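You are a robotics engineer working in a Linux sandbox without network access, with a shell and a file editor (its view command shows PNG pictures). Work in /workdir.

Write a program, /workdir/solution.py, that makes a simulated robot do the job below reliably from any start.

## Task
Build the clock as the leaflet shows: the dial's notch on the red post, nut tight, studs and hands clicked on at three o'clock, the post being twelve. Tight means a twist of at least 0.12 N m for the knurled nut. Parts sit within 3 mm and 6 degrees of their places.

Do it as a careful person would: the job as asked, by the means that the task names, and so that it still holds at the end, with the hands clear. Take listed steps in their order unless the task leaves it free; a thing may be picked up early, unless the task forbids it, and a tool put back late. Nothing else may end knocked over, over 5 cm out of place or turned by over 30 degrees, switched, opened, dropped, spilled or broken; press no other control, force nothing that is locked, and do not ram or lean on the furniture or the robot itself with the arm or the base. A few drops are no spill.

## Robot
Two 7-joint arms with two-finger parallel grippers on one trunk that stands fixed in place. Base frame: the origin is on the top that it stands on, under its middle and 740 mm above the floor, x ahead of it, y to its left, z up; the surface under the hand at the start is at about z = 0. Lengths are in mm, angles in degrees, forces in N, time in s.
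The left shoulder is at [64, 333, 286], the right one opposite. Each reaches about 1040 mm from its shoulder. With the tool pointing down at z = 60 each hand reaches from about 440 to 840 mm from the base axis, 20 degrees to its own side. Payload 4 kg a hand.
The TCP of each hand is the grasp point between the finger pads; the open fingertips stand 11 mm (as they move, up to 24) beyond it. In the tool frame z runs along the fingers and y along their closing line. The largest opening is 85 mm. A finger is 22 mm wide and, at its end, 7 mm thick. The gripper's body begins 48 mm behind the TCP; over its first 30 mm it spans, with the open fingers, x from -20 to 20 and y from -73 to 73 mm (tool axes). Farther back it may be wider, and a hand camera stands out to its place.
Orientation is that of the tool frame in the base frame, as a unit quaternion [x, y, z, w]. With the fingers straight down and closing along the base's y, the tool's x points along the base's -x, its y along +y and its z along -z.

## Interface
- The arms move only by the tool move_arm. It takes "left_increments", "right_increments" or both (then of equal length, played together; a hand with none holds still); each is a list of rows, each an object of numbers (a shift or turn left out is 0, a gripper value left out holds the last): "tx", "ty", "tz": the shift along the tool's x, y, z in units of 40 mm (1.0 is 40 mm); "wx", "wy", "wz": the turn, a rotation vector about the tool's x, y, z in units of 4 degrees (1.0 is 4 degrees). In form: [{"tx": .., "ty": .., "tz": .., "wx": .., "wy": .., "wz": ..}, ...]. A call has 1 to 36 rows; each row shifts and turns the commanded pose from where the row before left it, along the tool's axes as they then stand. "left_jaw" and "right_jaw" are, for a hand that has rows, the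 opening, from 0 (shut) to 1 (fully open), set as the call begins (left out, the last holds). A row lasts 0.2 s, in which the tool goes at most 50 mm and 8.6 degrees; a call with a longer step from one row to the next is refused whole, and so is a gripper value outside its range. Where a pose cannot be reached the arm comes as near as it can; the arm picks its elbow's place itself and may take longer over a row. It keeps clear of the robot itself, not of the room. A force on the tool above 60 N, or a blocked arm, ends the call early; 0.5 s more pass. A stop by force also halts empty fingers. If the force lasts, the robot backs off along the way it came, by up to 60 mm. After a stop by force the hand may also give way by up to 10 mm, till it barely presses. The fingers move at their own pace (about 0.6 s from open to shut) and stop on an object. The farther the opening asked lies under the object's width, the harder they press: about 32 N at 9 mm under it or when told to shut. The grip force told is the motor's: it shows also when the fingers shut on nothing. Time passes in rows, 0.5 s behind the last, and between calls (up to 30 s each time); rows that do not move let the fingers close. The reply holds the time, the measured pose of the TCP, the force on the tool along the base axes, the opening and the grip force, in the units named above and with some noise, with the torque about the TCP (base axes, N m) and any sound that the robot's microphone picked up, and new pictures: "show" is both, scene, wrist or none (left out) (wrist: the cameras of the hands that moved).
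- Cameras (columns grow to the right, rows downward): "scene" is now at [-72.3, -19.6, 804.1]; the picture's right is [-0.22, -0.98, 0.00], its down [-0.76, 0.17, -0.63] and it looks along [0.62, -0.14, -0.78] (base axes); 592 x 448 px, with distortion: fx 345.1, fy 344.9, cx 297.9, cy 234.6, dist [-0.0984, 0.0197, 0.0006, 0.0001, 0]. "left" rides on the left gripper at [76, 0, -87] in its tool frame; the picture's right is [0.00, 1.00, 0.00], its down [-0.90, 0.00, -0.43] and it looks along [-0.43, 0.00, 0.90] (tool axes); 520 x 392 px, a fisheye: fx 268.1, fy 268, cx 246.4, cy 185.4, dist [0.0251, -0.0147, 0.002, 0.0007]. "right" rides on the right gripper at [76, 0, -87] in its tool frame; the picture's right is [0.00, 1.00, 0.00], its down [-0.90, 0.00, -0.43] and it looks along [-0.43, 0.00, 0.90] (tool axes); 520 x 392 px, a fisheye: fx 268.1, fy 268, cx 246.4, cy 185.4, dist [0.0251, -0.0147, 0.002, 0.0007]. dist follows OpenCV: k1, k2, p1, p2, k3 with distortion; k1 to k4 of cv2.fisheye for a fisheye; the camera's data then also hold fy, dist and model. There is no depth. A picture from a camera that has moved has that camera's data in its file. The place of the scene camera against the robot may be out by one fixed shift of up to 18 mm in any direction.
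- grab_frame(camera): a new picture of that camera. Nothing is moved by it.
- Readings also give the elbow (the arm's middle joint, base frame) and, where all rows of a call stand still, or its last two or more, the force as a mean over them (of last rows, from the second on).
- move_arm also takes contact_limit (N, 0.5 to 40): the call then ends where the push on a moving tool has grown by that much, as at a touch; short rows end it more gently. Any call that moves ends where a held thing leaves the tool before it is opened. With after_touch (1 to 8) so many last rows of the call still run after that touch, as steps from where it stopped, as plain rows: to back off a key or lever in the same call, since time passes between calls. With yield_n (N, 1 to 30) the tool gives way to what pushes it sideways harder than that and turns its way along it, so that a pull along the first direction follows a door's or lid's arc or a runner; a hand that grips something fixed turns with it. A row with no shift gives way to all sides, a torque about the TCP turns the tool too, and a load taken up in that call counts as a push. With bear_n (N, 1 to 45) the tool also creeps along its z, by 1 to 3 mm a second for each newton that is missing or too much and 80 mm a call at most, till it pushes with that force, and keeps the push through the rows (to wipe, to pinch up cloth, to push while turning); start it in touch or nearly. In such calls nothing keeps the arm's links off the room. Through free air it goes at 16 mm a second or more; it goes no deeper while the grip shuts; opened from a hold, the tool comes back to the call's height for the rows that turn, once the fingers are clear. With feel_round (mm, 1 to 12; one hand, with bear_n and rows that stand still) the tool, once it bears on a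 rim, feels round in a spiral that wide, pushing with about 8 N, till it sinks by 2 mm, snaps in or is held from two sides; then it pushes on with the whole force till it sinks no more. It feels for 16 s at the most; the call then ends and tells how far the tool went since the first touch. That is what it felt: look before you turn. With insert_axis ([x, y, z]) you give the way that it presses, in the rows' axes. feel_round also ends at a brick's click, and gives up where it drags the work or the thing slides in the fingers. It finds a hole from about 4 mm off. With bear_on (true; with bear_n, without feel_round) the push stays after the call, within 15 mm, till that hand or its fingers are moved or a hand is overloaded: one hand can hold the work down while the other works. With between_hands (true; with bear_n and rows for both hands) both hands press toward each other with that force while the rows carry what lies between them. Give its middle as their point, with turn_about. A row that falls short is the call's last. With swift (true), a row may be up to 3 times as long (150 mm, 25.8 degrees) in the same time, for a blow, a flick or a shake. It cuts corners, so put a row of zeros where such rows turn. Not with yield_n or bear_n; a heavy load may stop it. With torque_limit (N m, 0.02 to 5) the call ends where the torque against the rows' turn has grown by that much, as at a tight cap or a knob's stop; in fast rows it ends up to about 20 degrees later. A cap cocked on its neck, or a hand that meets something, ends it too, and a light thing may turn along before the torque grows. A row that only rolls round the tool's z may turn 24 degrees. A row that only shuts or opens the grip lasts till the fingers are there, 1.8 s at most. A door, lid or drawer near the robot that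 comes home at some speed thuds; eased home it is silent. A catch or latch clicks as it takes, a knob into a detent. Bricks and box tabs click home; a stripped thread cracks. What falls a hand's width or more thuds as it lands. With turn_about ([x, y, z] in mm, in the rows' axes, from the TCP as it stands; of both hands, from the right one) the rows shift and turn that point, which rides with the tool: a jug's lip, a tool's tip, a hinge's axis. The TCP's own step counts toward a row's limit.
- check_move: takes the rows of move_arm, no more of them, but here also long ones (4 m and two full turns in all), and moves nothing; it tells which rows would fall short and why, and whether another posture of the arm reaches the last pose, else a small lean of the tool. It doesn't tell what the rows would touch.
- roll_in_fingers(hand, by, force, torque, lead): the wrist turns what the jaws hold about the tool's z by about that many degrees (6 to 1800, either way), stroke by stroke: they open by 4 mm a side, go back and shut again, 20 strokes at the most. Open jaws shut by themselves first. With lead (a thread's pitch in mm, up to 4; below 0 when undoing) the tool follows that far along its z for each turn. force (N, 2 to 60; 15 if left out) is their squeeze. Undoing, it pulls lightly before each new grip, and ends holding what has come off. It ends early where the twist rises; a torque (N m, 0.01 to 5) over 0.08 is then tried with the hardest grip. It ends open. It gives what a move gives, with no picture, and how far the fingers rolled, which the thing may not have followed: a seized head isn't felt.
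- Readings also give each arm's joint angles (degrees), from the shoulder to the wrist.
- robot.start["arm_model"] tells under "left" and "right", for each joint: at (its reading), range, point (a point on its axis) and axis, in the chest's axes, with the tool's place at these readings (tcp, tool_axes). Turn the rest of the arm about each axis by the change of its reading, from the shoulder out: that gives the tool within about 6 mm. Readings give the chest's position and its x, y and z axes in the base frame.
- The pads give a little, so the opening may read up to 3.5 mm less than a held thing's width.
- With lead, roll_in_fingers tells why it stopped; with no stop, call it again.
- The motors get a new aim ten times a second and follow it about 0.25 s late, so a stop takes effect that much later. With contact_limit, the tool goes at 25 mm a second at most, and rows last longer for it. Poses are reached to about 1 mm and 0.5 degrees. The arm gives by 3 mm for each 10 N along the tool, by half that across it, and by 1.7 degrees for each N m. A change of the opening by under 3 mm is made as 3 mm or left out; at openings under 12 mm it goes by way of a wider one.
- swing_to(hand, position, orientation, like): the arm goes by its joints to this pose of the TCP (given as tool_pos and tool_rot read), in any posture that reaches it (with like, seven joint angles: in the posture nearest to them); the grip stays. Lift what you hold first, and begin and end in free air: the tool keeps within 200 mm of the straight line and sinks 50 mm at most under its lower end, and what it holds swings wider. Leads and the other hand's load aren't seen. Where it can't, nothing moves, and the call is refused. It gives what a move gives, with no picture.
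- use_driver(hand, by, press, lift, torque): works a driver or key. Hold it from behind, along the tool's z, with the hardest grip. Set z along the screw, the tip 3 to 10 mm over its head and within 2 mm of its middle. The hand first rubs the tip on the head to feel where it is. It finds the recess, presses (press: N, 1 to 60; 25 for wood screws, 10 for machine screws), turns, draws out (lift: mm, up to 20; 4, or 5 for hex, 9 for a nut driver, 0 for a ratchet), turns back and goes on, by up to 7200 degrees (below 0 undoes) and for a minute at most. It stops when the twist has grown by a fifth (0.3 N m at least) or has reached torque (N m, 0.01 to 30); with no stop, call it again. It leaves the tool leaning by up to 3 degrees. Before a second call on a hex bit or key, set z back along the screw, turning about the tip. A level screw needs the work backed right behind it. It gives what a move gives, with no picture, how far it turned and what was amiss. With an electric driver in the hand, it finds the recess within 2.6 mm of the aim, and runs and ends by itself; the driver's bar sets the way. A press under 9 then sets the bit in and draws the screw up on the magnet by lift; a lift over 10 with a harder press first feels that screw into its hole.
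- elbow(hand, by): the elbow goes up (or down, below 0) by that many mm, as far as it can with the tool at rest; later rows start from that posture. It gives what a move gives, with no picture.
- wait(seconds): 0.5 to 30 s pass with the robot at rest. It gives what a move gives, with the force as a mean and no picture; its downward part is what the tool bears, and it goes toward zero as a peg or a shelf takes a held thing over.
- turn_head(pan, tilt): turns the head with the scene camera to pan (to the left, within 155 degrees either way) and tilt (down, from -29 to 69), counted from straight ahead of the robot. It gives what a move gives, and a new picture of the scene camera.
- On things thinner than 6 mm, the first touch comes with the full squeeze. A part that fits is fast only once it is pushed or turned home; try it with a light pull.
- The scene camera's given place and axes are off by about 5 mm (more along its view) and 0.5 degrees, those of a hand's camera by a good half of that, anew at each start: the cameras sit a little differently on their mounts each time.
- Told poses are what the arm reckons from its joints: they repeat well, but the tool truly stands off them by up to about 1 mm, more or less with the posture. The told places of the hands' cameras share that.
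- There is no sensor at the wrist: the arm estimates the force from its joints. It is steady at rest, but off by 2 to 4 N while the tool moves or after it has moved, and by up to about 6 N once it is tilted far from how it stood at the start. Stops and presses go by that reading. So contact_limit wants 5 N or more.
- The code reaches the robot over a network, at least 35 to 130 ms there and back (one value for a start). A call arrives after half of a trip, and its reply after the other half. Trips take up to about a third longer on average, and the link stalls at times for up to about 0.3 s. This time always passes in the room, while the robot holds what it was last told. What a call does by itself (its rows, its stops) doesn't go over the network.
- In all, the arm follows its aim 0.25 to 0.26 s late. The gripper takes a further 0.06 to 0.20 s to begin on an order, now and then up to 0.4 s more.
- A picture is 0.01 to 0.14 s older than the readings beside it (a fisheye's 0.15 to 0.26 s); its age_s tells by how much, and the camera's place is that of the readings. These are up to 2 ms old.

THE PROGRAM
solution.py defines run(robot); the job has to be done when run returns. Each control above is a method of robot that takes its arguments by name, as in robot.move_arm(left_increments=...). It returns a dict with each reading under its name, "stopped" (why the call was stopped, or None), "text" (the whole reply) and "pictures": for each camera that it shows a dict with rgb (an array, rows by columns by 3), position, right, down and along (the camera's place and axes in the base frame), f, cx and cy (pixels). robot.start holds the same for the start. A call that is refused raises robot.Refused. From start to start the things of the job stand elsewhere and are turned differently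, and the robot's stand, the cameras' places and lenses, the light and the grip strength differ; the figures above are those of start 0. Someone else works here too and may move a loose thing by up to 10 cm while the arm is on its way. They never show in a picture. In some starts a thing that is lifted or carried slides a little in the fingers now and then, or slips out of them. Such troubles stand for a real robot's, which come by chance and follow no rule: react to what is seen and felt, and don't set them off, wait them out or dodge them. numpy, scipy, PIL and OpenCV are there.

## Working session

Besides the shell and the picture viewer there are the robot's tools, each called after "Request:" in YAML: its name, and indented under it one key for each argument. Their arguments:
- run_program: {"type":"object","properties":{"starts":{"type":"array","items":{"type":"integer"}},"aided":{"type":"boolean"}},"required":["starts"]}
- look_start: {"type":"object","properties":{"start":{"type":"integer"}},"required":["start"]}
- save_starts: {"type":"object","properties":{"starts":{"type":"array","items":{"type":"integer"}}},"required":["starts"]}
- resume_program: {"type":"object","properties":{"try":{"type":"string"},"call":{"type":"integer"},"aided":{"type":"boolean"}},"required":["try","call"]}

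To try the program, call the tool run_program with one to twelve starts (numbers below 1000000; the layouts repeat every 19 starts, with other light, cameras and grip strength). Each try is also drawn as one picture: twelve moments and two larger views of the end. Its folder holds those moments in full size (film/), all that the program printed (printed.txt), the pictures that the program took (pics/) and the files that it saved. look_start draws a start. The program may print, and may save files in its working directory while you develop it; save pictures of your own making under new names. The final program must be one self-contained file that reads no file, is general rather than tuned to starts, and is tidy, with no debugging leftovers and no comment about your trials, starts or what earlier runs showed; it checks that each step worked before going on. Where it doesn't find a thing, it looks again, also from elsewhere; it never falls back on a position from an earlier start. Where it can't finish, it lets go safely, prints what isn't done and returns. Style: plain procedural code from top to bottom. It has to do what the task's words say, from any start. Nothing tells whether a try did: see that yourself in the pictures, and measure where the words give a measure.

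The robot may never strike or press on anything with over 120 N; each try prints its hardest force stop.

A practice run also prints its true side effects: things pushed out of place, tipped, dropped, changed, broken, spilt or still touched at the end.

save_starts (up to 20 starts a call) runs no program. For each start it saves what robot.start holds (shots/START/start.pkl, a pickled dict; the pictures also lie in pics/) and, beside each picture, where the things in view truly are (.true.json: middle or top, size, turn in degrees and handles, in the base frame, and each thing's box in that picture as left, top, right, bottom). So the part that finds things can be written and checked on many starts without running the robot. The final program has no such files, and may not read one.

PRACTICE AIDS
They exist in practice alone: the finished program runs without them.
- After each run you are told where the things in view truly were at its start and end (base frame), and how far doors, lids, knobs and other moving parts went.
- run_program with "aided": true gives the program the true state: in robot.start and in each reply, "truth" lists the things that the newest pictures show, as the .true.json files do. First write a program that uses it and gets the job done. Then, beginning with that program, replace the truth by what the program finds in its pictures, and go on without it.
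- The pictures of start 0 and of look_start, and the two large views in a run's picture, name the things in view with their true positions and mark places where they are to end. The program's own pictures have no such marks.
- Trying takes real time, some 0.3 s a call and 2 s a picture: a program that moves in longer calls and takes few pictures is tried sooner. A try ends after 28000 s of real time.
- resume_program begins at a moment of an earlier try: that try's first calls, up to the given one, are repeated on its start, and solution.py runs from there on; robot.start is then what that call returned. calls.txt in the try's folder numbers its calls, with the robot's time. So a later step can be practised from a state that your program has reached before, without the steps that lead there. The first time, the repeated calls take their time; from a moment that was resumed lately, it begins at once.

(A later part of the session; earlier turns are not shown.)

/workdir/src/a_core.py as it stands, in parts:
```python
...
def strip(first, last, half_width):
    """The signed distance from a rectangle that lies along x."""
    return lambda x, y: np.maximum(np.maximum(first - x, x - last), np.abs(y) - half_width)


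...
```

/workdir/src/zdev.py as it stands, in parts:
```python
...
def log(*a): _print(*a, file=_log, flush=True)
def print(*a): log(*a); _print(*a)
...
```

Request:
run_program:
  starts: [153,154,157,164,165,166,167,168,169]
  aided: true

```text
start 153: the program ran to its end; ended at 448 s after 270 calls; force stops 0; side effects: none; picture: runs/067_start153/film.png
truly, at the start (base frame, mm): clock jig middle [618.0, -343.0, 38.0], turned 137.0 degrees; clock movement middle [368.0, -83.0, 30.0], turned -152.0 degrees; rubber washer middle [522.0, -108.0, 17.0], turned 135.0 degrees; poured dial middle [773.0, -521.0, 39.0], turned 100.0 degrees; brass washer middle [486.0, -72.0, 17.0], turned 135.0 degrees; knurled nut middle [551.0, -241.0, 10.0], turned -134.0 degrees; hour stud middle [552.0, -92.0, 13.0], turned -133.0 degrees; hour stud middle [498.0, -137.0, 13.0], turned -16.0 degrees; hour stud middle [404.0, -145.0, 13.0], turned 29.0 degrees; hour stud middle [392.0, -8.0, 7.0], turned -125.0 degrees; hour hand middle [442.0, -244.0, 21.0], turned 135.0 degrees; minute hand middle [396.0, -277.0, 21.0], turned 45.0 degrees; leaflet middle [446.0, -555.0, 133.0], turned 135.0 degrees; clock work board middle [629.0, -346.0, 18.0], turned 135.0 degrees
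truly, at the end (base frame, mm): clock jig middle [618.0, -343.0, 38.0], turned 137.0 degrees; clock movement middle [622.0, -338.0, 60.0], turned 47.0 degrees; rubber washer middle [622.0, -337.0, 54.0], turned 11.0 degrees; poured dial middle [622.0, -337.0, 58.0], turned 138.0 degrees; brass washer middle [486.0, -72.0, 17.0], turned 135.0 degrees; knurled nut middle [551.0, -241.0, 10.0], turned -134.0 degrees; hour stud middle [552.0, -92.0, 13.0], turned -133.0 degrees; hour stud middle [498.0, -137.0, 13.0], turned -16.0 degrees; hour stud middle [404.0, -145.0, 13.0], turned 29.0 degrees; hour stud middle [392.0, -8.0, 7.0], turned -125.0 degrees; hour hand middle [442.0, -245.0, 21.0], turned 135.0 degrees; minute hand middle [397.0, -277.0, 21.0], turned 45.0 degrees; clock work board middle [630.0, -346.0, 18.0], turned 135.0 degrees; leaflet middle [446.0, -555.0, 133.0], turned 135.0 degrees
dial on

start 154: the program ran to its end; ended at 383 s after 235 calls; force stops 0; side effects: none; picture: runs/067_start154/film.png
truly, at the start (base frame, mm): clock jig middle [591.0, -340.0, 38.0], turned 134.0 degrees; clock movement middle [660.0, -219.0, 30.0], turned 134.0 degrees; rubber washer middle [506.0, -80.0, 17.0], turned 134.0 degrees; poured dial middle [752.0, -496.0, 39.0], turned 99.0 degrees; brass washer middle [471.0, -44.0, 17.0], turned 134.0 degrees; knurled nut middle [501.0, -218.0, 10.0], turned -46.0 degrees; hour stud middle [540.0, -121.0, 13.0], turned 57.0 degrees; hour stud middle [446.0, -63.0, 13.0], turned -2.0 degrees; hour stud middle [476.0, -16.0, 13.0], turned 156.0 degrees; hour stud middle [364.0, -87.0, 13.0], turned -26.0 degrees; hour hand middle [425.0, -216.0, 21.0], turned 134.0 degrees; minute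 hand middle [379.0, -247.0, 21.0], turned 44.0 degrees; leaflet middle [472.0, -616.0, 133.0], turned 141.0 degrees; clock work board middle [611.0, -320.0, 18.0], turned 134.0 degrees
truly, at the end (base frame, mm): clock jig middle [591.0, -341.0, 38.0], turned 134.0 degrees; clock movement middle [596.0, -336.0, 60.0], turned -46.0 degrees; rubber washer middle [596.0, -336.0, 54.0], turned 28.0 degrees; poured dial middle [596.0, -336.0, 58.0], turned 134.0 degrees; brass washer middle [471.0, -44.0, 17.0], turned 134.0 degrees; knurled nut middle [501.0, -218.0, 10.0], turned -46.0 degrees; hour stud middle [540.0, -121.0, 13.0], turned 57.0 degrees; hour stud middle [446.0, -63.0, 13.0], turned -2.0 degrees; hour stud middle [476.0, -16.0, 13.0], turned 156.0 degrees; hour stud middle [364.0, -87.0, 13.0], turned -26.0 degrees; hour hand middle [425.0, -216.0, 21.0], turned 134.0 degrees; minute hand middle [379.0, -247.0, 21.0], turned 44.0 degrees; clock work board middle [611.0, -320.0, 18.0], turned 134.0 degrees
dial on

start 157: the program ran to its end; ended at 683 s after 432 calls; force stops 1, the hardest at 60 N; side effects: none; picture: runs/067_start157/film.png
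truly, at the start (base frame, mm): clock jig middle [653.0, -436.0, 38.0], turned -129.0 degrees; clock movement middle [718.0, -252.0, 30.0], turned 122.0 degrees; rubber washer middle [592.0, -179.0, 17.0], turned 135.0 degrees; poured dial middle [843.0, -592.0, 39.0], turned 100.0 degrees; brass washer middle [557.0, -143.0, 17.0], turned 135.0 degrees; knurled nut middle [614.0, -288.0, 10.0], turned -87.0 degrees; hour stud middle [511.0, -260.0, 13.0], turned 140.0 degrees; hour stud middle [622.0, -151.0, 13.0], turned 108.0 degrees; hour stud middle [486.0, -226.0, 13.0], turned -39.0 degrees; hour stud middle [527.0, -118.0, 13.0], turned 17.0 degrees; hour hand middle [513.0, -315.0, 21.0], turned 135.0 degrees; minute hand middle [467.0, -348.0, 21.0], turned 45.0 degrees; leaflet middle [514.0, -680.0, 133.0], turned 138.0 degrees; clock work board middle [700.0, -417.0, 18.0], turned 135.0 degrees
truly, at the end (base frame, mm): clock jig middle [653.0, -436.0, 38.0], turned -129.0 degrees; clock movement middle [649.0, -432.0, 60.0], turned 51.0 degrees; rubber washer middle [648.0, -431.0, 54.0], turned 26.0 degrees; poured dial middle [648.0, -431.0, 58.0], turned -130.0 degrees; brass washer middle [557.0, -144.0, 17.0], turned 135.0 degrees; knurled nut middle [614.0, -289.0, 10.0], turned -87.0 degrees; hour stud middle [511.0, -260.0, 13.0], turned 140.0 degrees; hour stud middle [622.0, -151.0, 13.0], turned 108.0 degrees; hour stud middle [486.0, -226.0, 13.0], turned -39.0 degrees; hour stud middle [527.0, -118.0, 13.0], turned 17.0 degrees; hour hand middle [513.0, -315.0, 21.0], turned 135.0 degrees; minute hand middle [467.0, -348.0, 21.0], turned 45.0 degrees; clock work board middle [700.0, -418.0, 18.0], turned 135.0 degrees; leaflet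 middle [514.0, -680.0, 133.0], turned 138.0 degrees
dial on

start 164: the program ran to its end; ended at 510 s after 305 calls; force stops 0; side effects: none; picture: runs/067_start164/film.png
truly, at the start (base frame, mm): clock jig middle [614.0, -419.0, 38.0], turned 130.0 degrees; clock movement middle [661.0, -198.0, 30.0], turned -163.0 degrees; rubber washer middle [557.0, -143.0, 17.0], turned 135.0 degrees; poured dial middle [808.0, -556.0, 39.0], turned 100.0 degrees; brass washer middle [521.0, -108.0, 17.0], turned 135.0 degrees; knurled nut middle [555.0, -310.0, 10.0], turned 174.0 degrees; hour stud middle [595.0, -146.0, 13.0], turned -44.0 degrees; hour stud middle [440.0, -183.0, 13.0], turned -147.0 degrees; hour stud middle [518.0, -125.0, 12.0], turned 158.0 degrees; hour stud middle [397.0, -132.0, 13.0], turned 93.0 degrees; hour hand middle [477.0, -280.0, 21.0], turned 135.0 degrees; minute hand middle [432.0, -312.0, 21.0], turned 45.0 degrees; leaflet middle [461.0, -617.0, 133.0], turned 141.0 degrees; clock work board middle [665.0, -382.0, 18.0], turned 135.0 degrees
truly, at the end (base frame, mm): clock jig middle [614.0, -419.0, 38.0], turned 130.0 degrees; clock movement middle [618.0, -416.0, 60.0], turned 130.0 degrees; rubber washer middle [619.0, -416.0, 54.0], turned 118.0 degrees; poured dial middle [618.0, -415.0, 58.0], turned 131.0 degrees; brass washer middle [521.0, -108.0, 17.0], turned 135.0 degrees; knurled nut middle [612.0, -257.0, 10.0], turned 174.0 degrees; hour stud middle [595.0, -146.0, 13.0], turned -44.0 degrees; hour stud middle [440.0, -183.0, 13.0], turned -147.0 degrees; hour stud middle [518.0, -125.0, 12.0], turned 158.0 degrees; hour stud middle [397.0, -132.0, 13.0], turned 93.0 degrees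; hour hand middle [477.0, -280.0, 21.0], turned 135.0 degrees; minute hand middle [432.0, -312.0, 21.0], turned 45.0 degrees; clock work board middle [665.0, -382.0, 18.0], turned 135.0 degrees; leaflet middle [461.0, -617.0, 133.0], turned 141.0 degrees
dial on

start 165: the program ran to its end; ended at 454 s after 292 calls; force stops 0; side effects: none; picture: runs/067_start165/film.png
truly, at the start (base frame, mm): clock jig middle [609.0, -366.0, 38.0], turned 135.0 degrees; clock movement middle [543.0, -199.0, 30.0], turned 139.0 degrees; rubber washer middle [522.0, -108.0, 17.0], turned 135.0 degrees; poured dial middle [773.0, -521.0, 39.0], turned 100.0 degrees; brass washer middle [486.0, -72.0, 17.0], turned 135.0 degrees; knurled nut middle [492.0, -269.0, 10.0], turned -97.0 degrees; hour stud middle [445.0, -201.0, 13.0], turned -114.0 degrees; hour stud middle [467.0, -159.0, 19.0], turned -45.0 degrees; hour stud middle [429.0, -173.0, 13.0], turned 94.0 degrees; hour stud middle [338.0, -82.0, 7.0], turned 145.0 degrees; hour hand middle [442.0, -244.0, 21.0], turned 135.0 degrees; minute hand middle [396.0, -277.0, 21.0], turned 45.0 degrees; leaflet middle [378.0, -527.0, 133.0], turned 128.0 degrees; clock work board middle [629.0, -346.0, 18.0], turned 135.0 degrees
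truly, at the end (base frame, mm): clock jig middle [609.0, -366.0, 38.0], turned 135.0 degrees; clock movement middle [613.0, -362.0, 60.0], turned -45.0 degrees; rubber washer middle [613.0, -362.0, 54.0], turned 18.0 degrees; poured dial middle [614.0, -362.0, 58.0], turned 135.0 degrees; brass washer middle [486.0, -72.0, 17.0], turned 135.0 degrees; knurled nut middle [492.0, -269.0, 10.0], turned -97.0 degrees; hour stud middle [445.0, -201.0, 13.0], turned -114.0 degrees; hour stud middle [467.0, -159.0, 19.0], turned -45.0 degrees; hour stud middle [429.0, -173.0, 13.0], turned 94.0 degrees; hour stud middle [338.0, -82.0, 7.0], turned 145.0 degrees; hour hand middle [442.0, -245.0, 21.0], turned 135.0 degrees; minute hand middle [397.0, -277.0, 21.0], turned 45.0 degrees; clock work board middle [630.0, -346.0, 18.0], turned 135.0 degrees; leaflet middle [378.0, -527.0, 133.0], turned 128.0 degrees
dial on

start 166: the program ran to its end; ended at 506 s after 309 calls; force stops 0; side effects: none; picture: runs/067_start166/film.png
truly, at the start (base frame, mm): clock jig middle [726.0, -394.0, 38.0], turned -46.0 degrees; clock movement middle [377.0, -269.0, 30.0], turned 80.0 degrees; rubber washer middle [592.0, -178.0, 17.0], turned 135.0 degrees; poured dial middle [843.0, -592.0, 39.0], turned 100.0 degrees; brass washer middle [557.0, -143.0, 17.0], turned 135.0 degrees; knurled nut middle [575.0, -319.0, 10.0], turned -28.0 degrees; hour stud middle [481.0, -213.0, 13.0], turned 24.0 degrees; hour stud middle [521.0, -167.0, 13.0], turned -43.0 degrees; hour stud middle [436.0, -174.0, 13.0], turned -73.0 degrees; hour hand middle [513.0, -315.0, 21.0], turned 135.0 degrees; minute hand middle [467.0, -347.0, 21.0], turned 45.0 degrees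; leaflet middle [441.0, -559.0, 133.0], turned 133.0 degrees
truly, at the end (base frame, mm): clock jig middle [726.0, -394.0, 38.0], turned -46.0 degrees; clock movement middle [722.0, -397.0, 60.0], turned 44.0 degrees; rubber washer middle [722.0, -397.0, 54.0], turned 18.0 degrees; poured dial middle [723.0, -397.0, 58.0], turned -46.0 degrees; brass washer middle [557.0, -143.0, 17.0], turned 135.0 degrees; knurled nut middle [575.0, -319.0, 10.0], turned -28.0 degrees; hour stud middle [608.0, -242.0, 13.0], turned -14.0 degrees; hour stud middle [481.0, -213.0, 13.0], turned 24.0 degrees; hour stud middle [521.0, -167.0, 13.0], turned -43.0 degrees; hour stud middle [436.0, -174.0, 13.0], turned -73.0 degrees; hour hand middle [513.0, -315.0, 21.0], turned 135.0 degrees; minute hand middle [467.0, -347.0, 21.0], turned 45.0 degrees; clock work board middle [700.0, -417.0, 18.0], turned 135.0 degrees; leaflet middle [441.0, -559.0, 133.0], turned 133.0 degrees
dial on

start 167: the program ran to its end; ended at 445 s after 264 calls; force stops 0; side effects: none; picture: runs/067_start167/film.png
truly, at the start (base frame, mm): clock jig middle [550.0, -377.0, 38.0], turned 44.0 degrees; clock movement middle [600.0, -150.0, 30.0], turned 116.0 degrees; rubber washer middle [522.0, -108.0, 17.0], turned 135.0 degrees; poured dial middle [773.0, -521.0, 39.0], turned 100.0 degrees; brass washer middle [486.0, -72.0, 17.0], turned 135.0 degrees; knurled nut middle [491.0, -259.0, 10.0], turned 66.0 degrees; hour stud middle [520.0, -166.0, 13.0], turned -153.0 degrees; hour stud middle [474.0, -121.0, 13.0], turned 58.0 degrees; hour stud middle [439.0, -167.0, 13.0], turned 31.0 degrees; hour stud middle [460.0, -59.0, 13.0], turned 149.0 degrees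; hour hand middle [442.0, -244.0, 21.0], turned 135.0 degrees; minute hand middle [396.0, -277.0, 21.0], turned 45.0 degrees; leaflet middle [382.0, -505.0, 133.0], turned 132.0 degrees; clock work board middle [629.0, -346.0, 18.0], turned 135.0 degrees
truly, at the end (base frame, mm): clock jig middle [550.0, -377.0, 38.0], turned 44.0 degrees; clock movement middle [553.0, -381.0, 60.0], turned -136.0 degrees; rubber washer middle [553.0, -380.0, 54.0], turned 161.0 degrees; poured dial middle [553.0, -380.0, 58.0], turned 43.0 degrees; brass washer middle [486.0, -72.0, 17.0], turned 135.0 degrees; knurled nut middle [491.0, -259.0, 10.0], turned 66.0 degrees; hour stud middle [520.0, -166.0, 13.0], turned -153.0 degrees; hour stud middle [474.0, -121.0, 13.0], turned 58.0 degrees; hour stud middle [439.0, -167.0, 13.0], turned 31.0 degrees; hour stud middle [460.0, -59.0, 13.0], turned 149.0 degrees; hour hand middle [442.0, -244.0, 21.0], turned 135.0 degrees; minute hand middle [396.0, -277.0, 21.0], turned 45.0 degrees; clock work board middle [630.0, -346.0, 18.0], turned 135.0 degrees; leaflet middle [382.0, -505.0, 133.0], turned 132.0 degrees
dial on

start 168: the program ran to its end; ended at 414 s after 261 calls; force stops 0; side effects: none; picture: runs/067_start168/film.png
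truly, at the start (base frame, mm): clock jig middle [645.0, -473.0, 38.0], turned 135.0 degrees; clock movement middle [629.0, -284.0, 30.0], turned -125.0 degrees; rubber washer middle [557.0, -214.0, 17.0], turned 135.0 degrees; poured dial middle [808.0, -627.0, 39.0], turned 100.0 degrees; brass washer middle [521.0, -179.0, 17.0], turned 135.0 degrees; knurled nut middle [568.0, -381.0, 10.0], turned -87.0 degrees; hour stud middle [479.0, -308.0, 13.0], turned 129.0 degrees; hour stud middle [438.0, -272.0, 13.0], turned -115.0 degrees; hour stud middle [477.0, -240.0, 19.0], turned -45.0 degrees; hour stud middle [361.0, -201.0, 7.0], turned 47.0 degrees; hour hand middle [477.0, -351.0, 21.0], turned 135.0 degrees; minute hand middle [432.0, -383.0, 21.0], turned 45.0 degrees; leaflet middle [441.0, -665.0, 133.0], turned 127.0 degrees; clock work board middle [665.0, -453.0, 18.0], turned 135.0 degrees
truly, at the end (base frame, mm): clock jig middle [645.0, -473.0, 38.0], turned 135.0 degrees; clock movement middle [648.0, -468.0, 60.0], turned 45.0 degrees; rubber washer middle [648.0, -468.0, 54.0], turned 160.0 degrees; poured dial middle [649.0, -468.0, 58.0], turned 135.0 degrees; brass washer middle [522.0, -179.0, 17.0], turned 135.0 degrees; knurled nut middle [568.0, -381.0, 10.0], turned -87.0 degrees; hour stud middle [479.0, -308.0, 13.0], turned 129.0 degrees; hour stud middle [438.0, -272.0, 13.0], turned -115.0 degrees; hour stud middle [477.0, -240.0, 19.0], turned -45.0 degrees; hour stud middle [361.0, -201.0, 7.0], turned 47.0 degrees; hour hand middle [477.0, -351.0, 21.0], turned 135.0 degrees; minute hand middle [432.0, -383.0, 21.0], turned 45.0 degrees; clock work board middle [665.0, -453.0, 18.0], turned 135.0 degrees; leaflet middle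 [441.0, -665.0, 133.0], turned 127.0 degrees
dial on

start 169: the program ran to its end; ended at 390 s after 247 calls; force stops 0; side effects: none; picture: runs/067_start169/film.png
truly, at the start (base frame, mm): clock jig middle [603.0, -392.0, 38.0], turned 132.0 degrees; clock movement middle [619.0, -204.0, 30.0], turned -47.0 degrees; rubber washer middle [536.0, -111.0, 17.0], turned 135.0 degrees; poured dial middle [790.0, -523.0, 39.0], turned 100.0 degrees; brass washer middle [501.0, -76.0, 17.0], turned 135.0 degrees; knurled nut middle [526.0, -260.0, 10.0], turned -131.0 degrees; hour stud middle [461.0, -181.0, 13.0], turned 131.0 degrees; hour stud middle [406.0, -152.0, 13.0], turned -146.0 degrees; hour stud middle [462.0, -107.0, 13.0], turned -55.0 degrees; hour stud middle [419.0, -50.0, 13.0], turned 21.0 degrees; hour hand middle [458.0, -249.0, 21.0], turned 135.0 degrees; minute hand middle [412.0, -281.0, 21.0], turned 45.0 degrees; leaflet middle [407.0, -577.0, 133.0], turned 141.0 degrees
truly, at the end (base frame, mm): clock jig middle [603.0, -392.0, 38.0], turned 132.0 degrees; clock movement middle [607.0, -387.0, 60.0], turned 132.0 degrees; rubber washer middle [608.0, -388.0, 54.0], turned 16.0 degrees; poured dial middle [607.0, -387.0, 58.0], turned 132.0 degrees; brass washer middle [501.0, -76.0, 17.0], turned 135.0 degrees; knurled nut middle [526.0, -260.0, 10.0], turned -131.0 degrees; hour stud middle [461.0, -181.0, 13.0], turned 131.0 degrees; hour stud middle [406.0, -152.0, 13.0], turned -146.0 degrees; hour stud middle [462.0, -107.0, 13.0], turned -55.0 degrees; hour stud middle [420.0, -50.0, 13.0], turned 21.0 degrees; hour hand middle [458.0, -249.0, 21.0], turned 135.0 degrees; minute hand middle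 [412.0, -281.0, 21.0], turned 45.0 degrees; clock work board middle [646.0, -349.0, 18.0], turned 135.0 degrees; leaflet middle [407.0, -577.0, 133.0], turned 141.0 degrees
dial on
```

```bash
cd /workdir && cat > lg4.py <<'E'
import sys,glob,re
for d in sorted(glob.glob('runs/%s*'%sys.argv[1])):
    out=[]
    for l in open(d+'/log.txt'):
        if 'DROP' in l: out.append('| D')
        elif 'fallen dial' in l: out.append(re.sub(r'\s+',' ',l[l.rindex('['):].strip()).replace('.',''))
        elif 'recover:' in l:
            z=float(l.split()[3]); out.append('drag' if z>34 else 'pinch%.0f'%float(l.split()[-1]))
        elif 'lowered' in l: out.append('| lay')
        elif 'leant' in l: out.append('LEANT')
        elif l.startswith(('Stopped','dial on')): out.append(l.strip())
    print(d[-3:],' '.join(out)[:420])
E
python lg4.py 067
```

```text
153 | D [-171 19 32] drag [-189 20 36] drag | D [-174 14 32] drag [-188 16 36] drag | D [-102 26 37] pinch5 | lay dial on
154 | D [-106 74 34] pinch-2 | D | D [-105 25 42] pinch8 | lay dial on
157 | D [-115 -2 44] drag [-113 -6 43] drag [-109 -9 43] drag [-107 -11 41] drag | D [-121 18 53] drag [-120 18 53] drag [-121 18 53] drag [-121 18 53] drag [-120 18 53] drag [-121 -4 45] drag [-122 -2 45] drag [-122 -1 45] drag [-123 -5 44] drag [-125 -4 44] drag [-205 14 37] drag | D [-103 31 46] pinch8 | lay dial on
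164 | D [-112 6 37] drag [-191 14 36] drag | D [-148 24 30] drag [-188 24 36] drag | D [-105 46 38] pinch3 | lay dial on
165 | D [-107 68 35] pinch-1 | D [-110 -27 35] pinch5 [-149 -22 30] drag [-195 2 36] drag | D [-176 10 33] drag [-188 11 38] drag | lay dial on
166 | D [-172 11 31] drag | D [-154 0 46] drag [-220 6 37] drag | D [-101 20 36] pinch-0 | lay dial on
167 | D [-81 44 36] pinch5 | D [-162 29 29] drag [-201 23 36] drag | D [-93 28 33] pinch7 | lay dial on
168 | D [-108 85 33] pinch-3 | D [-147 19 46] drag [-188 22 36] drag | D [-148 -27 30] drag [-196 -2 37] drag | lay dial on
169 | D [-100 13 37] pinch3 | D [-126 -5 37] drag [-194 5 37] drag | D [-192 13 37] drag | lay dial on
```

```bash
cd /workdir && ls && cat src/f_dial.py
```

```text
b1.py
build.py
cal0.npy
d1.py
d2.py
d3.py
d4.py
d5.py
dd.py
dr.py
drop.py
e1.py
e10.py
e11.py
e12.py
e2.py
e3.py
e4.py
e5.py
e6.py
e7.py
e8.py
e9.py
ed.py
el.py
fallen.pkl
final.py
full.py
geo.py
h1.py
h2.py
h3.py
h4.py
hs.py
hs2.py
ih.py
ih2.py
jumps.py
k1.py
kin.py
lg.sh
lg2.sh
lg3.sh
lg4.py
lg4.sh
lib0.py
m1.py
m2.py
m3.py
m4.py
m5.py
mont.py
mounts.pkl
mv.py
off.py
p1.py
p2.py
pics
probe.py
runs
s1.py
s10.py
s11.py
s12.py
s2.py
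s3.py
s4.py
s5.py
s6.py
s7.py
s8.py
s9.py
shots
sol_038.py
sol_053.py
solution.py
src
src_bak023
src_bak046
src_bak047
src_bak053
src_old
start0
t1.py
t2.py
t3.py
t4.py
t5.py
t6.py
v
x1.py
x2.py
x3.py
x4.py
x5.py
y1.py
y2.py
z.py
z2.py


# ---------------------------------------------------------------- the dial

DIAL_RIM = ring(84.7, 6, 6, count=72)
PINCH_DEPTH = 20.0                              # how far the fingers reach in over the rim


def notch_way(view, dial):
    """The direction from the dial's middle to its red notch."""
    rim = np.array([[at(dial, dial[2] + 6) + radius * heading(way) for way in range(360)] for radius in (76, 78, 80, 82)])
    return float(uniform_filter1d(sample(redness(view), project(view, rim)).mean(0), 11, mode="wrap").argmax())


def sight_dial():
    """Looks at the dial on its pedestal; gives its place, the yaw pointing to its notch. None where it doesn't lie there."""
    home = to_base(known["board"], PEDESTAL)
    for z in (170, 230):
        travel(at(home, z) - 85 * heading(bearing(home)), bearing(home) + 180, min(lean_for(home), -20), jaw=85)
        view = look()
        place, _ = match(view, brightness(view), home, home[2] + 6, 110, 2, rimmed(9, disc(DIAL_RADIUS, 70)), 95)[0]
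        place, _ = fit_place([view], brightness, DIAL_RIM, np.r_[at(place, home[2]), 0], [10, 10, 0, 0], (8, 4))
        place, share = fit_place([view], brightness, dial_outline(), np.r_[place[:3], notch_way(view, place)], [3, 3, 0, 5])
        log("  dial", place, share)
        if share > 0.7 and apart(place, home) < 15:
            return np.r_[place, 0, 0]
    return None


def find_dial():
    """Looks for a dial that has fallen; gives its place, and its tilt about x and y."""
    def view_over(point, z, aside=0):
        position = at(point, z) - 85 * heading(bearing(point)) + aside * heading(bearing(point) + 90)
        travel(position, bearing(point) + 180, min(lean_for(point), -20), jaw=85)
        return look()

    home, jig = to_base(known["board"], PEDESTAL), known["jig"][:3]
    for middle in ((home + jig) / 2, home, jig):
        view = view_over(middle, 280)
        place, _ = match(view, brightness(view), middle, 45, 180, 3, rimmed(9, disc(DIAL_RADIUS, 70)), 95)[0]
        views = [view_over(place, 220, aside) for aside in (-60, 60)]
        dial, share = fit_place(views, brightness, DIAL_RIM, np.r_[place, 0, 0], [20, 20, 20, 0, 15, 15], (20, 14, 8, 4, 3, 2))
        log("  fallen dial", dial, share, np.round(to_local(known["board"], dial[:3])))
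        if share > 0.7:
            return dial
    raise Trouble("the dial is not in sight")


def spin_dial(middle, top, angle, yaw, lean):
    """Turns the dial about its middle by the friction of the open fingertips; yaw is the tool's at half the angle."""
    def touching(part, z):
        rotation = downward(yaw + (part - 0.5) * angle, lean)
        return at(middle, z) - rotation @ [-11, 0, tip_reach(85)], rotation

    travel(touching(0, top + 25)[0], yaw - angle / 2, lean, jaw=85)
    if np.linalg.norm(pose()[0] - touching(0, top + 25)[0]) > 12:
        raise Trouble("the dial is out of reach")
    move(*touching(0, top + 7), step=10)
    move(*touching(0, top - 8), step=1.5, contact_limit=5)
    z = (pose()[0] + pose()[1] @ [-11, 0, tip_reach(85)])[2] - 4
    move(*touching(0, z), step=2, still=1)
    follow("right", [touching(part, z) for part in np.linspace(0.1, 1, 10)], swing=5, still=1)
    move(*touching(1, top + 30), step=10)


def pinching(way, tilt):
    """Tool pointing along way and down by tilt, one finger above the other, its camera on the left."""
    along, side = heading(way) * np.cos(np.radians(tilt)) - UP * np.sin(np.radians(tilt)), heading(way + 90)
    return np.c_[side, np.cross(along, side), along]


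def wedge_gap(angle):
    """The opening at which fingers that stand at this angle to the dial touch both of its faces."""
    return (6 + PINCH_DEPTH * np.sin(np.radians(angle))) / np.cos(np.radians(angle))


def dial_axes(dial, way):
    """The axes of a pinching tool that points along way and lies flat in the dial's plane."""
    normal = turn(UP * dial[3]) @ turn([*dial[4:], 0])[:, 2]
    along = np.cross(heading(way + 90), normal)
    along /= np.linalg.norm(along)
    return np.c_[np.cross(normal, along), normal, along]


def rim_pose(dial, way, lifted, wedge=40):
    """The tool's pose at the near rim. It begins at the angle wedge to the dial, which it tips by lifted over its support."""
    axes, opening = dial_axes(dial, way), wedge_gap(wedge - 2 * lifted)
    rotation = axes @ turn([wedge - lifted, 0, 0])
    corner = dial[:3] + 35 * axes[:, 2] - 120 * axes @ turn([lifted, 0, 0])[:, 2]
    return corner + rotation @ [0, opening / 2, PINCH_DEPTH - tip_reach(opening)], rotation


def pinch_way(dial):
    """The direction to pinch the dial in that keeps the gripper farthest from the jig."""
    def room(way):
        return min(clearance(obstacles, *rim_pose(dial, way, lifted), 0, wedge_gap(40 - 2 * lifted) + 8)
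                   for lifted in (0, 10, 20))

    obstacles, straight = fixed_obstacles(), known["board"][3] + 180
    log("  pinch rooms", [round(room(straight + angle)) for angle in range(-30, 16, 5)])
    return straight + max(range(-30, 16, 5), key=lambda angle: min(room(straight + angle), 8) - abs(angle + 20) / 50)


def pinch_of_fallen(dial):
    """The direction and the wedge angle to pinch a fallen dial in that leave the most room round the gripper, and that room.

    A pinch from the left of the arm is preferred, since the wrist may flip over in any other."""
    def room(way, wedge):
        position, rotation = rim_pose(dial, way, 0, wedge)
        wrist = position - WRIST * rotation[:, 2]
        by_leaflet = to_local(board, wrist)[1] > 110 + 0.3 * wrist[2]
        if by_leaflet or wrist[2] < 120 or np.linalg.norm(wrist - SHOULDER) > REACH - 10:
            return -np.inf
        gaps = [clearance(obstacles, position - back * rotation[:, 2], rotation, 0, wedge_gap(wedge) + 8) for back in (0, 15, 30)]
        return min(*gaps, np.linalg.norm(obstacles - position - rotation @ CAMERA, axis=1).min() - 30)

    board, jig = known["board"], known["jig"]
    ground = at(dial, BOARD[4]) + np.mgrid[-200:200:5, -200:200:5, 0:1].reshape(3, -1).T
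    ground[np.abs(to_local(jig, ground)[:, :2]).max(1) < 86, 2] = JIG_LEVELS[0]
    walls = np.vstack([JIG_RIM[:, :3] - depth * UP for depth in (10, 20, 30)] + [box(28, 28, JIG_LEVELS[3])[:, :3]])
    obstacles = np.vstack([fixed_obstacles(), ground, to_base(jig, walls), to_base(board, PEDESTAL + ring(35, 0)[:, :3])])
    pinches = [(way, wedge, room(way, wedge)) for way in bearing(dial) + np.arange(-100, 20, 4) for wedge in (10, 20, 30, 40)]
    return max(pinches, key=lambda pinch: min(pinch[2], 8) - pinch[1] / 20 - 6 * (pinch[0] > bearing(dial) - 30))


def lift_dial(dial, way, wedge=40):
    """Wedges the fingers on the dial's rim, tips it until they lie flat on it, and lifts it. False where it stays behind."""
    position, rotation = rim_pose(dial, way, 0, wedge)
    travel(at(dial, 150) - 120 * heading(way), way - 90)
    before = position - 40 * rotation[:, 2]
    if not arrive([(before + 60 * UP, rotation), (before, rotation)], jaw=wedge_gap(wedge) + 8):
        raise Trouble("the dial is out of reach")
    if not move(position, rotation, step=5, contact_limit=8, still=1)["stopped"] or np.linalg.norm(pose()[0] - position) < 9:
        set_jaw(0)
        follow("right", [rim_pose(dial, way, part * wedge, wedge) for part in np.linspace(0.05, 0.5, 10)], step=10, still=2)
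        shift(40 * UP, step=8)
    if not holding_dial():
        leave_dial(dial, way)
    return holding_dial()


def holding_dial():
    return 2 < gap() < 9


def leave_dial(dial, way):
    """Draws the fingers back from the dial's rim and rights the tool."""
    position, rotation = known["aim"]["right"]
    back = position - 40 * rotation[:, 2]
    arrive([(back, rotation), (at(back, max(back[2], 150)), rotation)], step=10)
    if known["reply"]["right_joint angles"][5] < 0:
        set_jaw(85)
        take_posture()
    else:
        arrive([(at(dial, 170) - 120 * heading(way), downward(way - 90))], jaw=85)


def return_dial():
    """Lets the pinched dial down on its pedestal again."""
    dial = np.r_[to_base(known["board"], PEDESTAL), 0, 0, 0]
    way = pinch_way(dial)
    position, rotation = rim_pose(dial, way, 20)
    arrive([(at(pose()[0], 175), pose()[1]), (position + 60 * UP, rotation)], step=20, swing=4)
    if holding_dial():
        approach(position, rotation, (12, 0), limit=5)
    if holding_dial():
        set_jaw(12)
        follow("right", [rim_pose(dial, way, lifted) for lifted in np.linspace(18, 0, 10)], step=10, jaw=wedge_gap(40) + 8)
    leave_dial(dial, way)


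def drag_dial(dial, home):
    """Drags a dial that lies over the edge of its pedestal onto it.

    The shut fingertips press ahead of its middle, which tips it flat."""
    point = dial[:3] + 25 * dial_axes(dial, angle_of(home - dial[:3]))[:, 2]
    yaw, lean = bearing(home) + 180, min(lean_for(home), lean_for(point), -15)
    if not travel(point + 28 * UP - downward(yaw, lean) @ [-11, 0, tip_reach(0)], yaw, lean, height=160, jaw=0):
        raise Trouble("the dial is out of reach")
    shift(-34 * UP, step=2, contact_limit=5)
    shift(at(home - dial[:3], 0), step=4, bear_n=10, insert_axis=[float(value) for value in -UP @ pose()[1]])
    known["aim"]["right"] = pose()
    shift(40 * UP, step=10)


def recover_dial():
    """Brings a dial that has fallen back to its pedestal: by dragging where it lies over that, else by its raised rim."""
    dial, home = find_dial(), to_base(known["board"], PEDESTAL)
    if apart(dial, known["jig"]) < 6 and dial[2] < BUSH_TOP:
        raise Trouble("the dial is stuck on the shaft")
    nearest = dial[:3] + DIAL_RADIUS * dial_axes(dial, angle_of(home - dial[:3]))[:, 2]
    way, wedge, room = pinch_of_fallen(dial)
    log("  recover: nearest z", nearest[2], "way", wrap(way - known["board"][3] - 180), wedge, "room", room)
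    if nearest[2] > home[2] - 2 and apart(dial, home) < DIAL_RADIUS + 35:
        drag_dial(dial, home)
    elif room < -4:
        raise Trouble("the dial has fallen where it can't be taken up")
    elif lift_dial(dial, way, wedge):
        return_dial()


def lay_dial(dial, way):
    """Carries the pinched dial over the shaft and lowers it there, its notch at the red post.

    False where its hole misses the shaft; it is then still held."""
    def carrying(middle, z, way, tilt):
        return at(middle, z) - pinching(way, tilt) @ [0, -3, DIAL_RADIUS - PINCH_DEPTH + tip_reach(6)], pinching(way, tilt)

    jig = known["jig"]
    final = way + wrap(jig[3] - dial[3])
    arrive([carrying(dial, TRAVEL_Z, way, 20), carrying(jig, TRAVEL_Z, final, 8)], step=20, swing=4)
    if holding_dial():
        approach(*carrying(jig, 65, final, 8), (33, 27, 22, 0), limit=5)
    log("  dial lowered to", (pose()[0] - carrying(jig, 0, final, 8)[0]))
    if holding_dial() and (pose()[0] - carrying(jig, 0, final, 8)[0])[2] > 80.5:
        return False
    set_jaw(18)
    shift(-35 * heading(final), step=3, contact_limit=10)
    arrive([(known["aim"]["right"][0] + 80 * UP, known["aim"]["right"][1])])
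    arrive([(at(jig, 190) - 60 * heading(final), downward(final - 90))], jaw=85)
    return True


def dial_on_jig():
    """Measures the dial on the jig from two sides: its place, and its tilt about x and y. None where it is off the shaft."""
    jig, views = known["jig"], []
    for roll in (130, 230) if roll_now() < 180 else (230, 130):
        travel(at(jig, 150) - 10 * heading(bearing(jig) + roll), bearing(jig) + roll, jaw=85)
        views.append(look())
    start = np.r_[at(jig, SEAT["dial"] + 3), jig[3], 0, 0]
    dial, _ = fit_place(views, brightness, DIAL_RIM, start, [5, 5, 5, 0, 4, 4], (14, 8, 4))
    dial[3] = notch_way(views[0], dial)
    dial, share = fit_place(views, brightness, dial_outline(), dial, [3, 3, 3, 5, 3, 3])
    log("  dial on jig", dial - np.r_[jig, 0, 0], share)
    return dial if share > 0.6 and apart(dial, jig) < 6 else None


def seat_dial():
    """Turns the dial on the shaft until it lies flat with its notch on the post. False where it isn't on the shaft."""
    for attempt in range(5):
        dial, jig = dial_on_jig(), known["jig"]
        if dial is None:
            return False
        off = wrap(jig[3] - dial[3])
        if abs(dial[2] - SEAT["dial"]) < 2 and np.hypot(*dial[4:]) < 2 and abs(off) < 3:
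            known["jig"] = np.r_[dial[:2], 0, dial[3]]
            return True
        yaw = min((jig[3], jig[3] + 180), key=lambda yaw: abs(roll_of(yaw, jig) - 180))
        spin_dial(jig, dial[2] + 6, off + np.sign(off) * (1 + attempt), yaw, -8)
    raise Trouble("the dial doesn't lie flat with its notch on the post")


def fit_dial():
    """Turns the dial on its pedestal so that it arrives notch to post, carries it over and sees that it lies flat."""
    for _ in range(24):
        dial = sight_dial()
        if dial is None:
            recover_dial()
            continue
        way, jig = pinch_way(dial), known["jig"]
        final = known["board"][3] + wrap(jig[3] - known["board"][3], 90) + 180 - 27
        missing = wrap(jig[3] - (final - way) - dial[3])
        log("  dial way", way, "final", final, "missing", missing)
        if abs(missing) > 6:
            spin_dial(dial, dial[2] + 6, np.clip(missing / 0.95, -72, 72), bearing(dial) + 180, min(lean_for(dial), -15))
        elif sight_jig() and lift_dial(dial, way):
            if not lay_dial(dial, way):
                return_dial()
            elif seat_dial():
                return
    raise Trouble("the dial could not be brought onto the shaft")
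```

```bash
cd /workdir && grep -n "stopped\|force" runs/067_start157/log.txt | head -30; ls runs/067_start157; cat runs/067_start157/printed.txt | head -100
```

```text
87:   [67] t97 {right: 7, cl: 5} p[650.0, -431.2, 85.8] e[ 0.2 -0.2  9. ] F[2.4, 0.5, -2.1] g20.4/3.3 stopped in row 6 (right hand): the force on the tool changed by as much as was asked; the commanded pose now lies on the row's line, as far along as the tool got 
97:   [75] t108 {right: 14, cl: 6} p[650.2, -431.7, 79.5] e[ 0.1 -0.4  2.7] F[1.5, -0.8, 2.7] g10.8/0.0 stopped in row 14 (right hand): the force on the tool changed by as much as was asked; the commanded pose now lies on the row's line, as far along as the tool got 
121:   [92] t133 {right: 11, cl: 5} p[845.7, -593.0, 57.1] e[0.1 0.6 7.9] F[3.5, 1.4, 2.2] g85.2/0.0 stopped in row 8 (right hand): the force on the tool changed by as much as was asked; the commanded pose now lies on the row's line, as far along as the tool got 
132:   [100] t149 {right: 11, cl: 5} p[851.6, -592.3, 57.3] e[ 0.4 -0.1  8.1] F[1.3, 1.1, 0.5] g85.2/0.0 stopped in row 9 (right hand): the force on the tool changed by as much as was asked; the commanded pose now lies on the row's line, as far along as the tool got 
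175:   [133] t204 {right: 18, cl: 5} p[794.9, -514.3, 75.9] e[ 1.5 -0.3 11.7] F[1.8, 0.7, 0.6] g0.0/27.8 stopped in row 16 (right hand): the force on the tool changed by as much as was asked; the commanded pose now lies on the row's line, as far along as the tool got 
193:   [147] t226 {right: 18, cl: 5} p[795.2, -511.3, 74.7] e[ 0.9  0.1 10.9] F[3.0, -0.4, -1.8] g0.0/26.5 stopped in row 17 (right hand): the force on the tool changed by as much as was asked; the commanded pose now lies on the row's line, as far along as the tool got 
211:   [161] t248 {right: 18, cl: 5} p[792.7, -507.3, 74.5] e[ 0.7  0.  12.4] F[1.5, 0.5, 1.7] g0.0/30.0 stopped in row 14 (right hand): the force on the tool changed by as much as was asked; the commanded pose now lies on the row's line, as far along as the tool got 
212:   [162] t252 {right: 30, bear_n: 10, insert_axis: [-0.5980013990206854, -0.0004077145997801457, 0.801494953532527]} p[827.2, -565.0, 61.9] e[-25.8  45.5 -12.6] F[1.9, -0.8, 0.6] g0.0/30.2 stopped in row 19 (right hand): the force on the tool passed its limit at 60 N (the readings are from after the stop); the commanded pose is now the measured one {'stops so far': '1, the hardest at 60 N'}
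249:   [191] t298 {right: 11, cl: 5} p[847.9, -593.5, 57.4] e[ 0.2 -0.6  8.2] F[4.1, 0.0, 1.0] g85.2/0.1 stopped in row 9 (right hand): the force on the tool changed by as much as was asked; the commanded pose now lies on the row's line, as far along as the tool got {'stops so far': '1, the hardest at 60 N'}
292:   [224] t351 {right: 18, cl: 5} p[786.2, -530.7, 81.4] e[ 0.3 -0.6  9.5] F[3.3, 0.1, 1.7] g0.0/27.1 stopped in row 17 (right hand): the force on the tool changed by as much as was asked; the commanded pose now lies on the row's line, as far along as the tool got {'stops so far': '1, the hardest at 60 N'}
310:   [238] t372 {right: 18, cl: 5} p[787.4, -530.9, 80.8] e[1.  0.  7.5] F[2.2, -0.9, 1.0] g0.0/27.3 stopped in row 16 (right hand): the force on the tool changed by as much as was asked; the commanded pose now lies on the row's line, as far along as the tool got {'stops so far': '1, the hardest at 60 N'}
328:   [252] t392 {right: 18, cl: 5} p[786.2, -530.0, 91.6] e[ 0.3  0.1 18.9] F[2.5, 0.8, 1.6] g0.0/29.1 stopped in row 10 (right hand): the force on the tool changed by as much as was asked; the commanded pose now lies on the row's line, as far along as the tool got {'stops so far': '1, the hardest at 60 N'}
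346:   [266] t414 {right: 18, cl: 5} p[787.4, -530.9, 81.1] e[ 1.4 -0.7  7.2] F[1.6, -0.3, -0.3] g0.0/26.3 stopped in row 17 (right hand): the force on the tool changed by as much as was asked; the commanded pose now lies on the row's line, as far along as the tool got {'stops so far': '1, the hardest at 60 N'}
364:   [280] t435 {right: 18, cl: 5} p[786.6, -530.2, 81.1] e[ 0.5 -0.5  8.6] F[2.4, -2.2, -1.7] g0.0/26.8 stopped in row 17 (right hand): the force on the tool changed by as much as was asked; the commanded pose now lies on the row's line, as far along as the tool got {'stops so far': '1, the hardest at 60 N'}
382:   [294] t456 {right: 18, cl: 5} p[797.9, -518.0, 77.9] e[ 1.2  0.3 13.3] F[2.1, -1.5, 0.5] g0.0/26.6 stopped in row 15 (right hand): the force on the tool changed by as much as was asked; the commanded pose now lies on the row's line, as far along as the tool got {'stops so far': '1, the hardest at 60 N'}
400:   [308] t478 {right: 18, cl: 5} p[798.7, -519.1, 77.0] e[ 1.2  0.5 11.3] F[2.9, 1.2, -0.4] g0.0/29.7 stopped in row 17 (right hand): the force on the tool changed by as much as was asked; the commanded pose now lies on the row's line, as far along as the tool got {'stops so far': '1, the hardest at 60 N'}
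418:   [322] t499 {right: 18, cl: 5} p[797.3, -520.6, 78.8] e[ 1.   0.7 13.5] F[2.8, 1.0, 0.3] g0.0/30.0 stopped in row 13 (right hand): the force on the tool changed by as much as was asked; the commanded pose now lies on the row's line, as far along as the tool got {'stops so far': '1, the hardest at 60 N'}
436:   [336] t520 {right: 18, cl: 5} p[799.6, -518.9, 77.8] e[ 0.8  0.6 13. ] F[3.6, -0.6, 0.4] g0.0/29.6 stopped in row 14 (right hand): the force on the tool changed by as much as was asked; the commanded pose now lies on the row's line, as far along as the tool got {'stops so far': '1, the hardest at 60 N'}
454:   [350] t541 {right: 18, cl: 5} p[800.6, -519.8, 78.0] e[ 1.1  0.1 13.7] F[3.7, 1.5, 0.1] g0.0/29.5 stopped in row 15 (right hand): the force on the tool changed by as much as was asked; the commanded pose now lies on the row's line, as far along as the tool got {'stops so far': '1, the hardest at 60 N'}
472:   [364] t563 {right: 18, cl: 5} p[842.2, -592.1, 67.9] e[ 1.1 -0.5 10.9] F[3.6, -1.1, -0.4] g0.0/26.9 stopped in row 18 (right hand): the force on the tool changed by as much as was asked; the commanded pose now lies on the row's line, as far along as the tool got {'stops so far': '1, the hardest at 60 N'}
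calls.txt
film
film.png
log.txt
pics
printed.txt
solution.py
state_dial.pkl
state_movement.pkl
state_rubber_washer.pkl
state_survey.pkl
texts.txt
truth.txt
v001.pkl
v002.pkl
v003.pkl
v004.pkl
v005.pkl
v006.pkl
v007.pkl
v008.pkl
v009.pkl
v010.pkl
v011.pkl
v012.pkl
v013.pkl
v014.pkl
v015.pkl
v016.pkl
v017.pkl
v018.pkl
v019.pkl
v020.pkl
v021.pkl
v022.pkl
v023.pkl
v024.pkl
v025.pkl
v026.pkl
v027.pkl
v028.pkl
v029.pkl
v030.pkl
v031.pkl
v032.pkl
v033.pkl
v034.pkl
v035.pkl
v036.pkl
v037.pkl
v038.pkl
v039.pkl
v040.pkl
v041.pkl
v042.pkl
v043.pkl
v044.pkl
v045.pkl
v046.pkl
v047.pkl
v048.pkl
v049.pkl
v050.pkl
v051.pkl
v052.pkl
v053.pkl
v054.pkl
v055.pkl
v056.pkl
v057.pkl
v058.pkl
v059.pkl
v060.pkl
v061.pkl
v062.pkl
v063.pkl
v064.pkl
v065.pkl
v066.pkl
v067.pkl
v068.pkl
v069.pkl
v070.pkl
v071.pkl
v072.pkl
v073.pkl
v074.pkl
v075.pkl
v076.pkl
v077.pkl
v078.pkl
v079.pkl
v080.pkl
v081.pkl
v082.pkl
v083.pkl
v084.pkl
v085.pkl
v086.pkl
v087.pkl
v088.pkl
v089.pkl
v090.pkl
v091.pkl
v092.pkl
v093.pkl
v094.pkl
v095.pkl
v096.pkl
v097.pkl
v098.pkl
v099.pkl
v100.pkl
v101.pkl
v102.pkl
v103.pkl
v104.pkl
v105.pkl
v106.pkl
v107.pkl
v108.pkl
v109.pkl
v110.pkl
v111.pkl
v112.pkl
v113.pkl
v114.pkl
v115.pkl
v116.pkl
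v117.pkl
v118.pkl
v119.pkl
v120.pkl
v121.pkl
dial on
```

```bash
cd /workdir && python lg4.py 067 2>&1 | cut -c1-220 | head -150; cat dr.py
```

```text
153 | D [-171 19 32] drag [-189 20 36] drag | D [-174 14 32] drag [-188 16 36] drag | D [-102 26 37] pinch5 | lay dial on
154 | D [-106 74 34] pinch-2 | D | D [-105 25 42] pinch8 | lay dial on
157 | D [-115 -2 44] drag [-113 -6 43] drag [-109 -9 43] drag [-107 -11 41] drag | D [-121 18 53] drag [-120 18 53] drag [-121 18 53] drag [-121 18 53] drag [-120 18 53] drag [-121 -4 45] drag [-122 -2 45] drag [-122 -1 
164 | D [-112 6 37] drag [-191 14 36] drag | D [-148 24 30] drag [-188 24 36] drag | D [-105 46 38] pinch3 | lay dial on
165 | D [-107 68 35] pinch-1 | D [-110 -27 35] pinch5 [-149 -22 30] drag [-195 2 36] drag | D [-176 10 33] drag [-188 11 38] drag | lay dial on
166 | D [-172 11 31] drag | D [-154 0 46] drag [-220 6 37] drag | D [-101 20 36] pinch-0 | lay dial on
167 | D [-81 44 36] pinch5 | D [-162 29 29] drag [-201 23 36] drag | D [-93 28 33] pinch7 | lay dial on
168 | D [-108 85 33] pinch-3 | D [-147 19 46] drag [-188 22 36] drag | D [-148 -27 30] drag [-196 -2 37] drag | lay dial on
169 | D [-100 13 37] pinch3 | D [-126 -5 37] drag [-194 5 37] drag | D [-192 13 37] drag | lay dial on
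RNG=np.random.RandomState()
_lay=lay_dial
LEFT=[3]
def lay_dial(dial, way):
    if not LEFT[0]: return _lay(dial,way)
    LEFT[0]-=1
    def carrying(middle, z, way, tilt):
        return at(middle, z) - pinching(way, tilt) @ [0, -3, DIAL_RADIUS - PINCH_DEPTH + tip_reach(6)], pinching(way, tilt)
    jig = known["jig"]
    final = way + wrap(jig[3] - dial[3])
    f=RNG.uniform(0.22,0.55) if LEFT[0]==1 else RNG.uniform(0.22,1.0)
    a=carrying(dial, TRAVEL_Z, way, 20); b=carrying(jig, TRAVEL_Z, final, 8)
    def mix(f): return a[0]+(b[0]-a[0])*f, a[1]@turn(turn_vector(a[1].T@b[1])*f)
    arrive([a, mix(max(f-0.15,0))], step=20, swing=4, still=0)
    follow("right",[mix(f)], step=12, swing=4, still=3, jaw=70)
    log('DROP f %.2f'%f)
    arrive([(known["aim"]["right"][0] + 80 * UP-30*heading(way), known["aim"]["right"][1])])
    arrive([(at(jig, 190) - 60 * heading(final), downward(final - 90))], jaw=85)
    return True
def run(robot):
    begin(robot,STATE)
    RNG.seed(int(abs(robot.start['right_tool_pos'][0]*10)))
    import traceback
    if STATE is not None: LEFT[0]=2
    try:
        if STATE is None: survey(); mark('survey')
        for name, step in STEPS[:3]:
            if name in known['fitted']: continue
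            step(); known["fitted"].append(name); mark(name.replace(' ','_'))
        print('dial on')
    except Trouble as trouble:
        print('Stopped',trouble,'drops left',LEFT)
    except Exception:
        print(traceback.format_exc()[-900:])
    withdraw()
```

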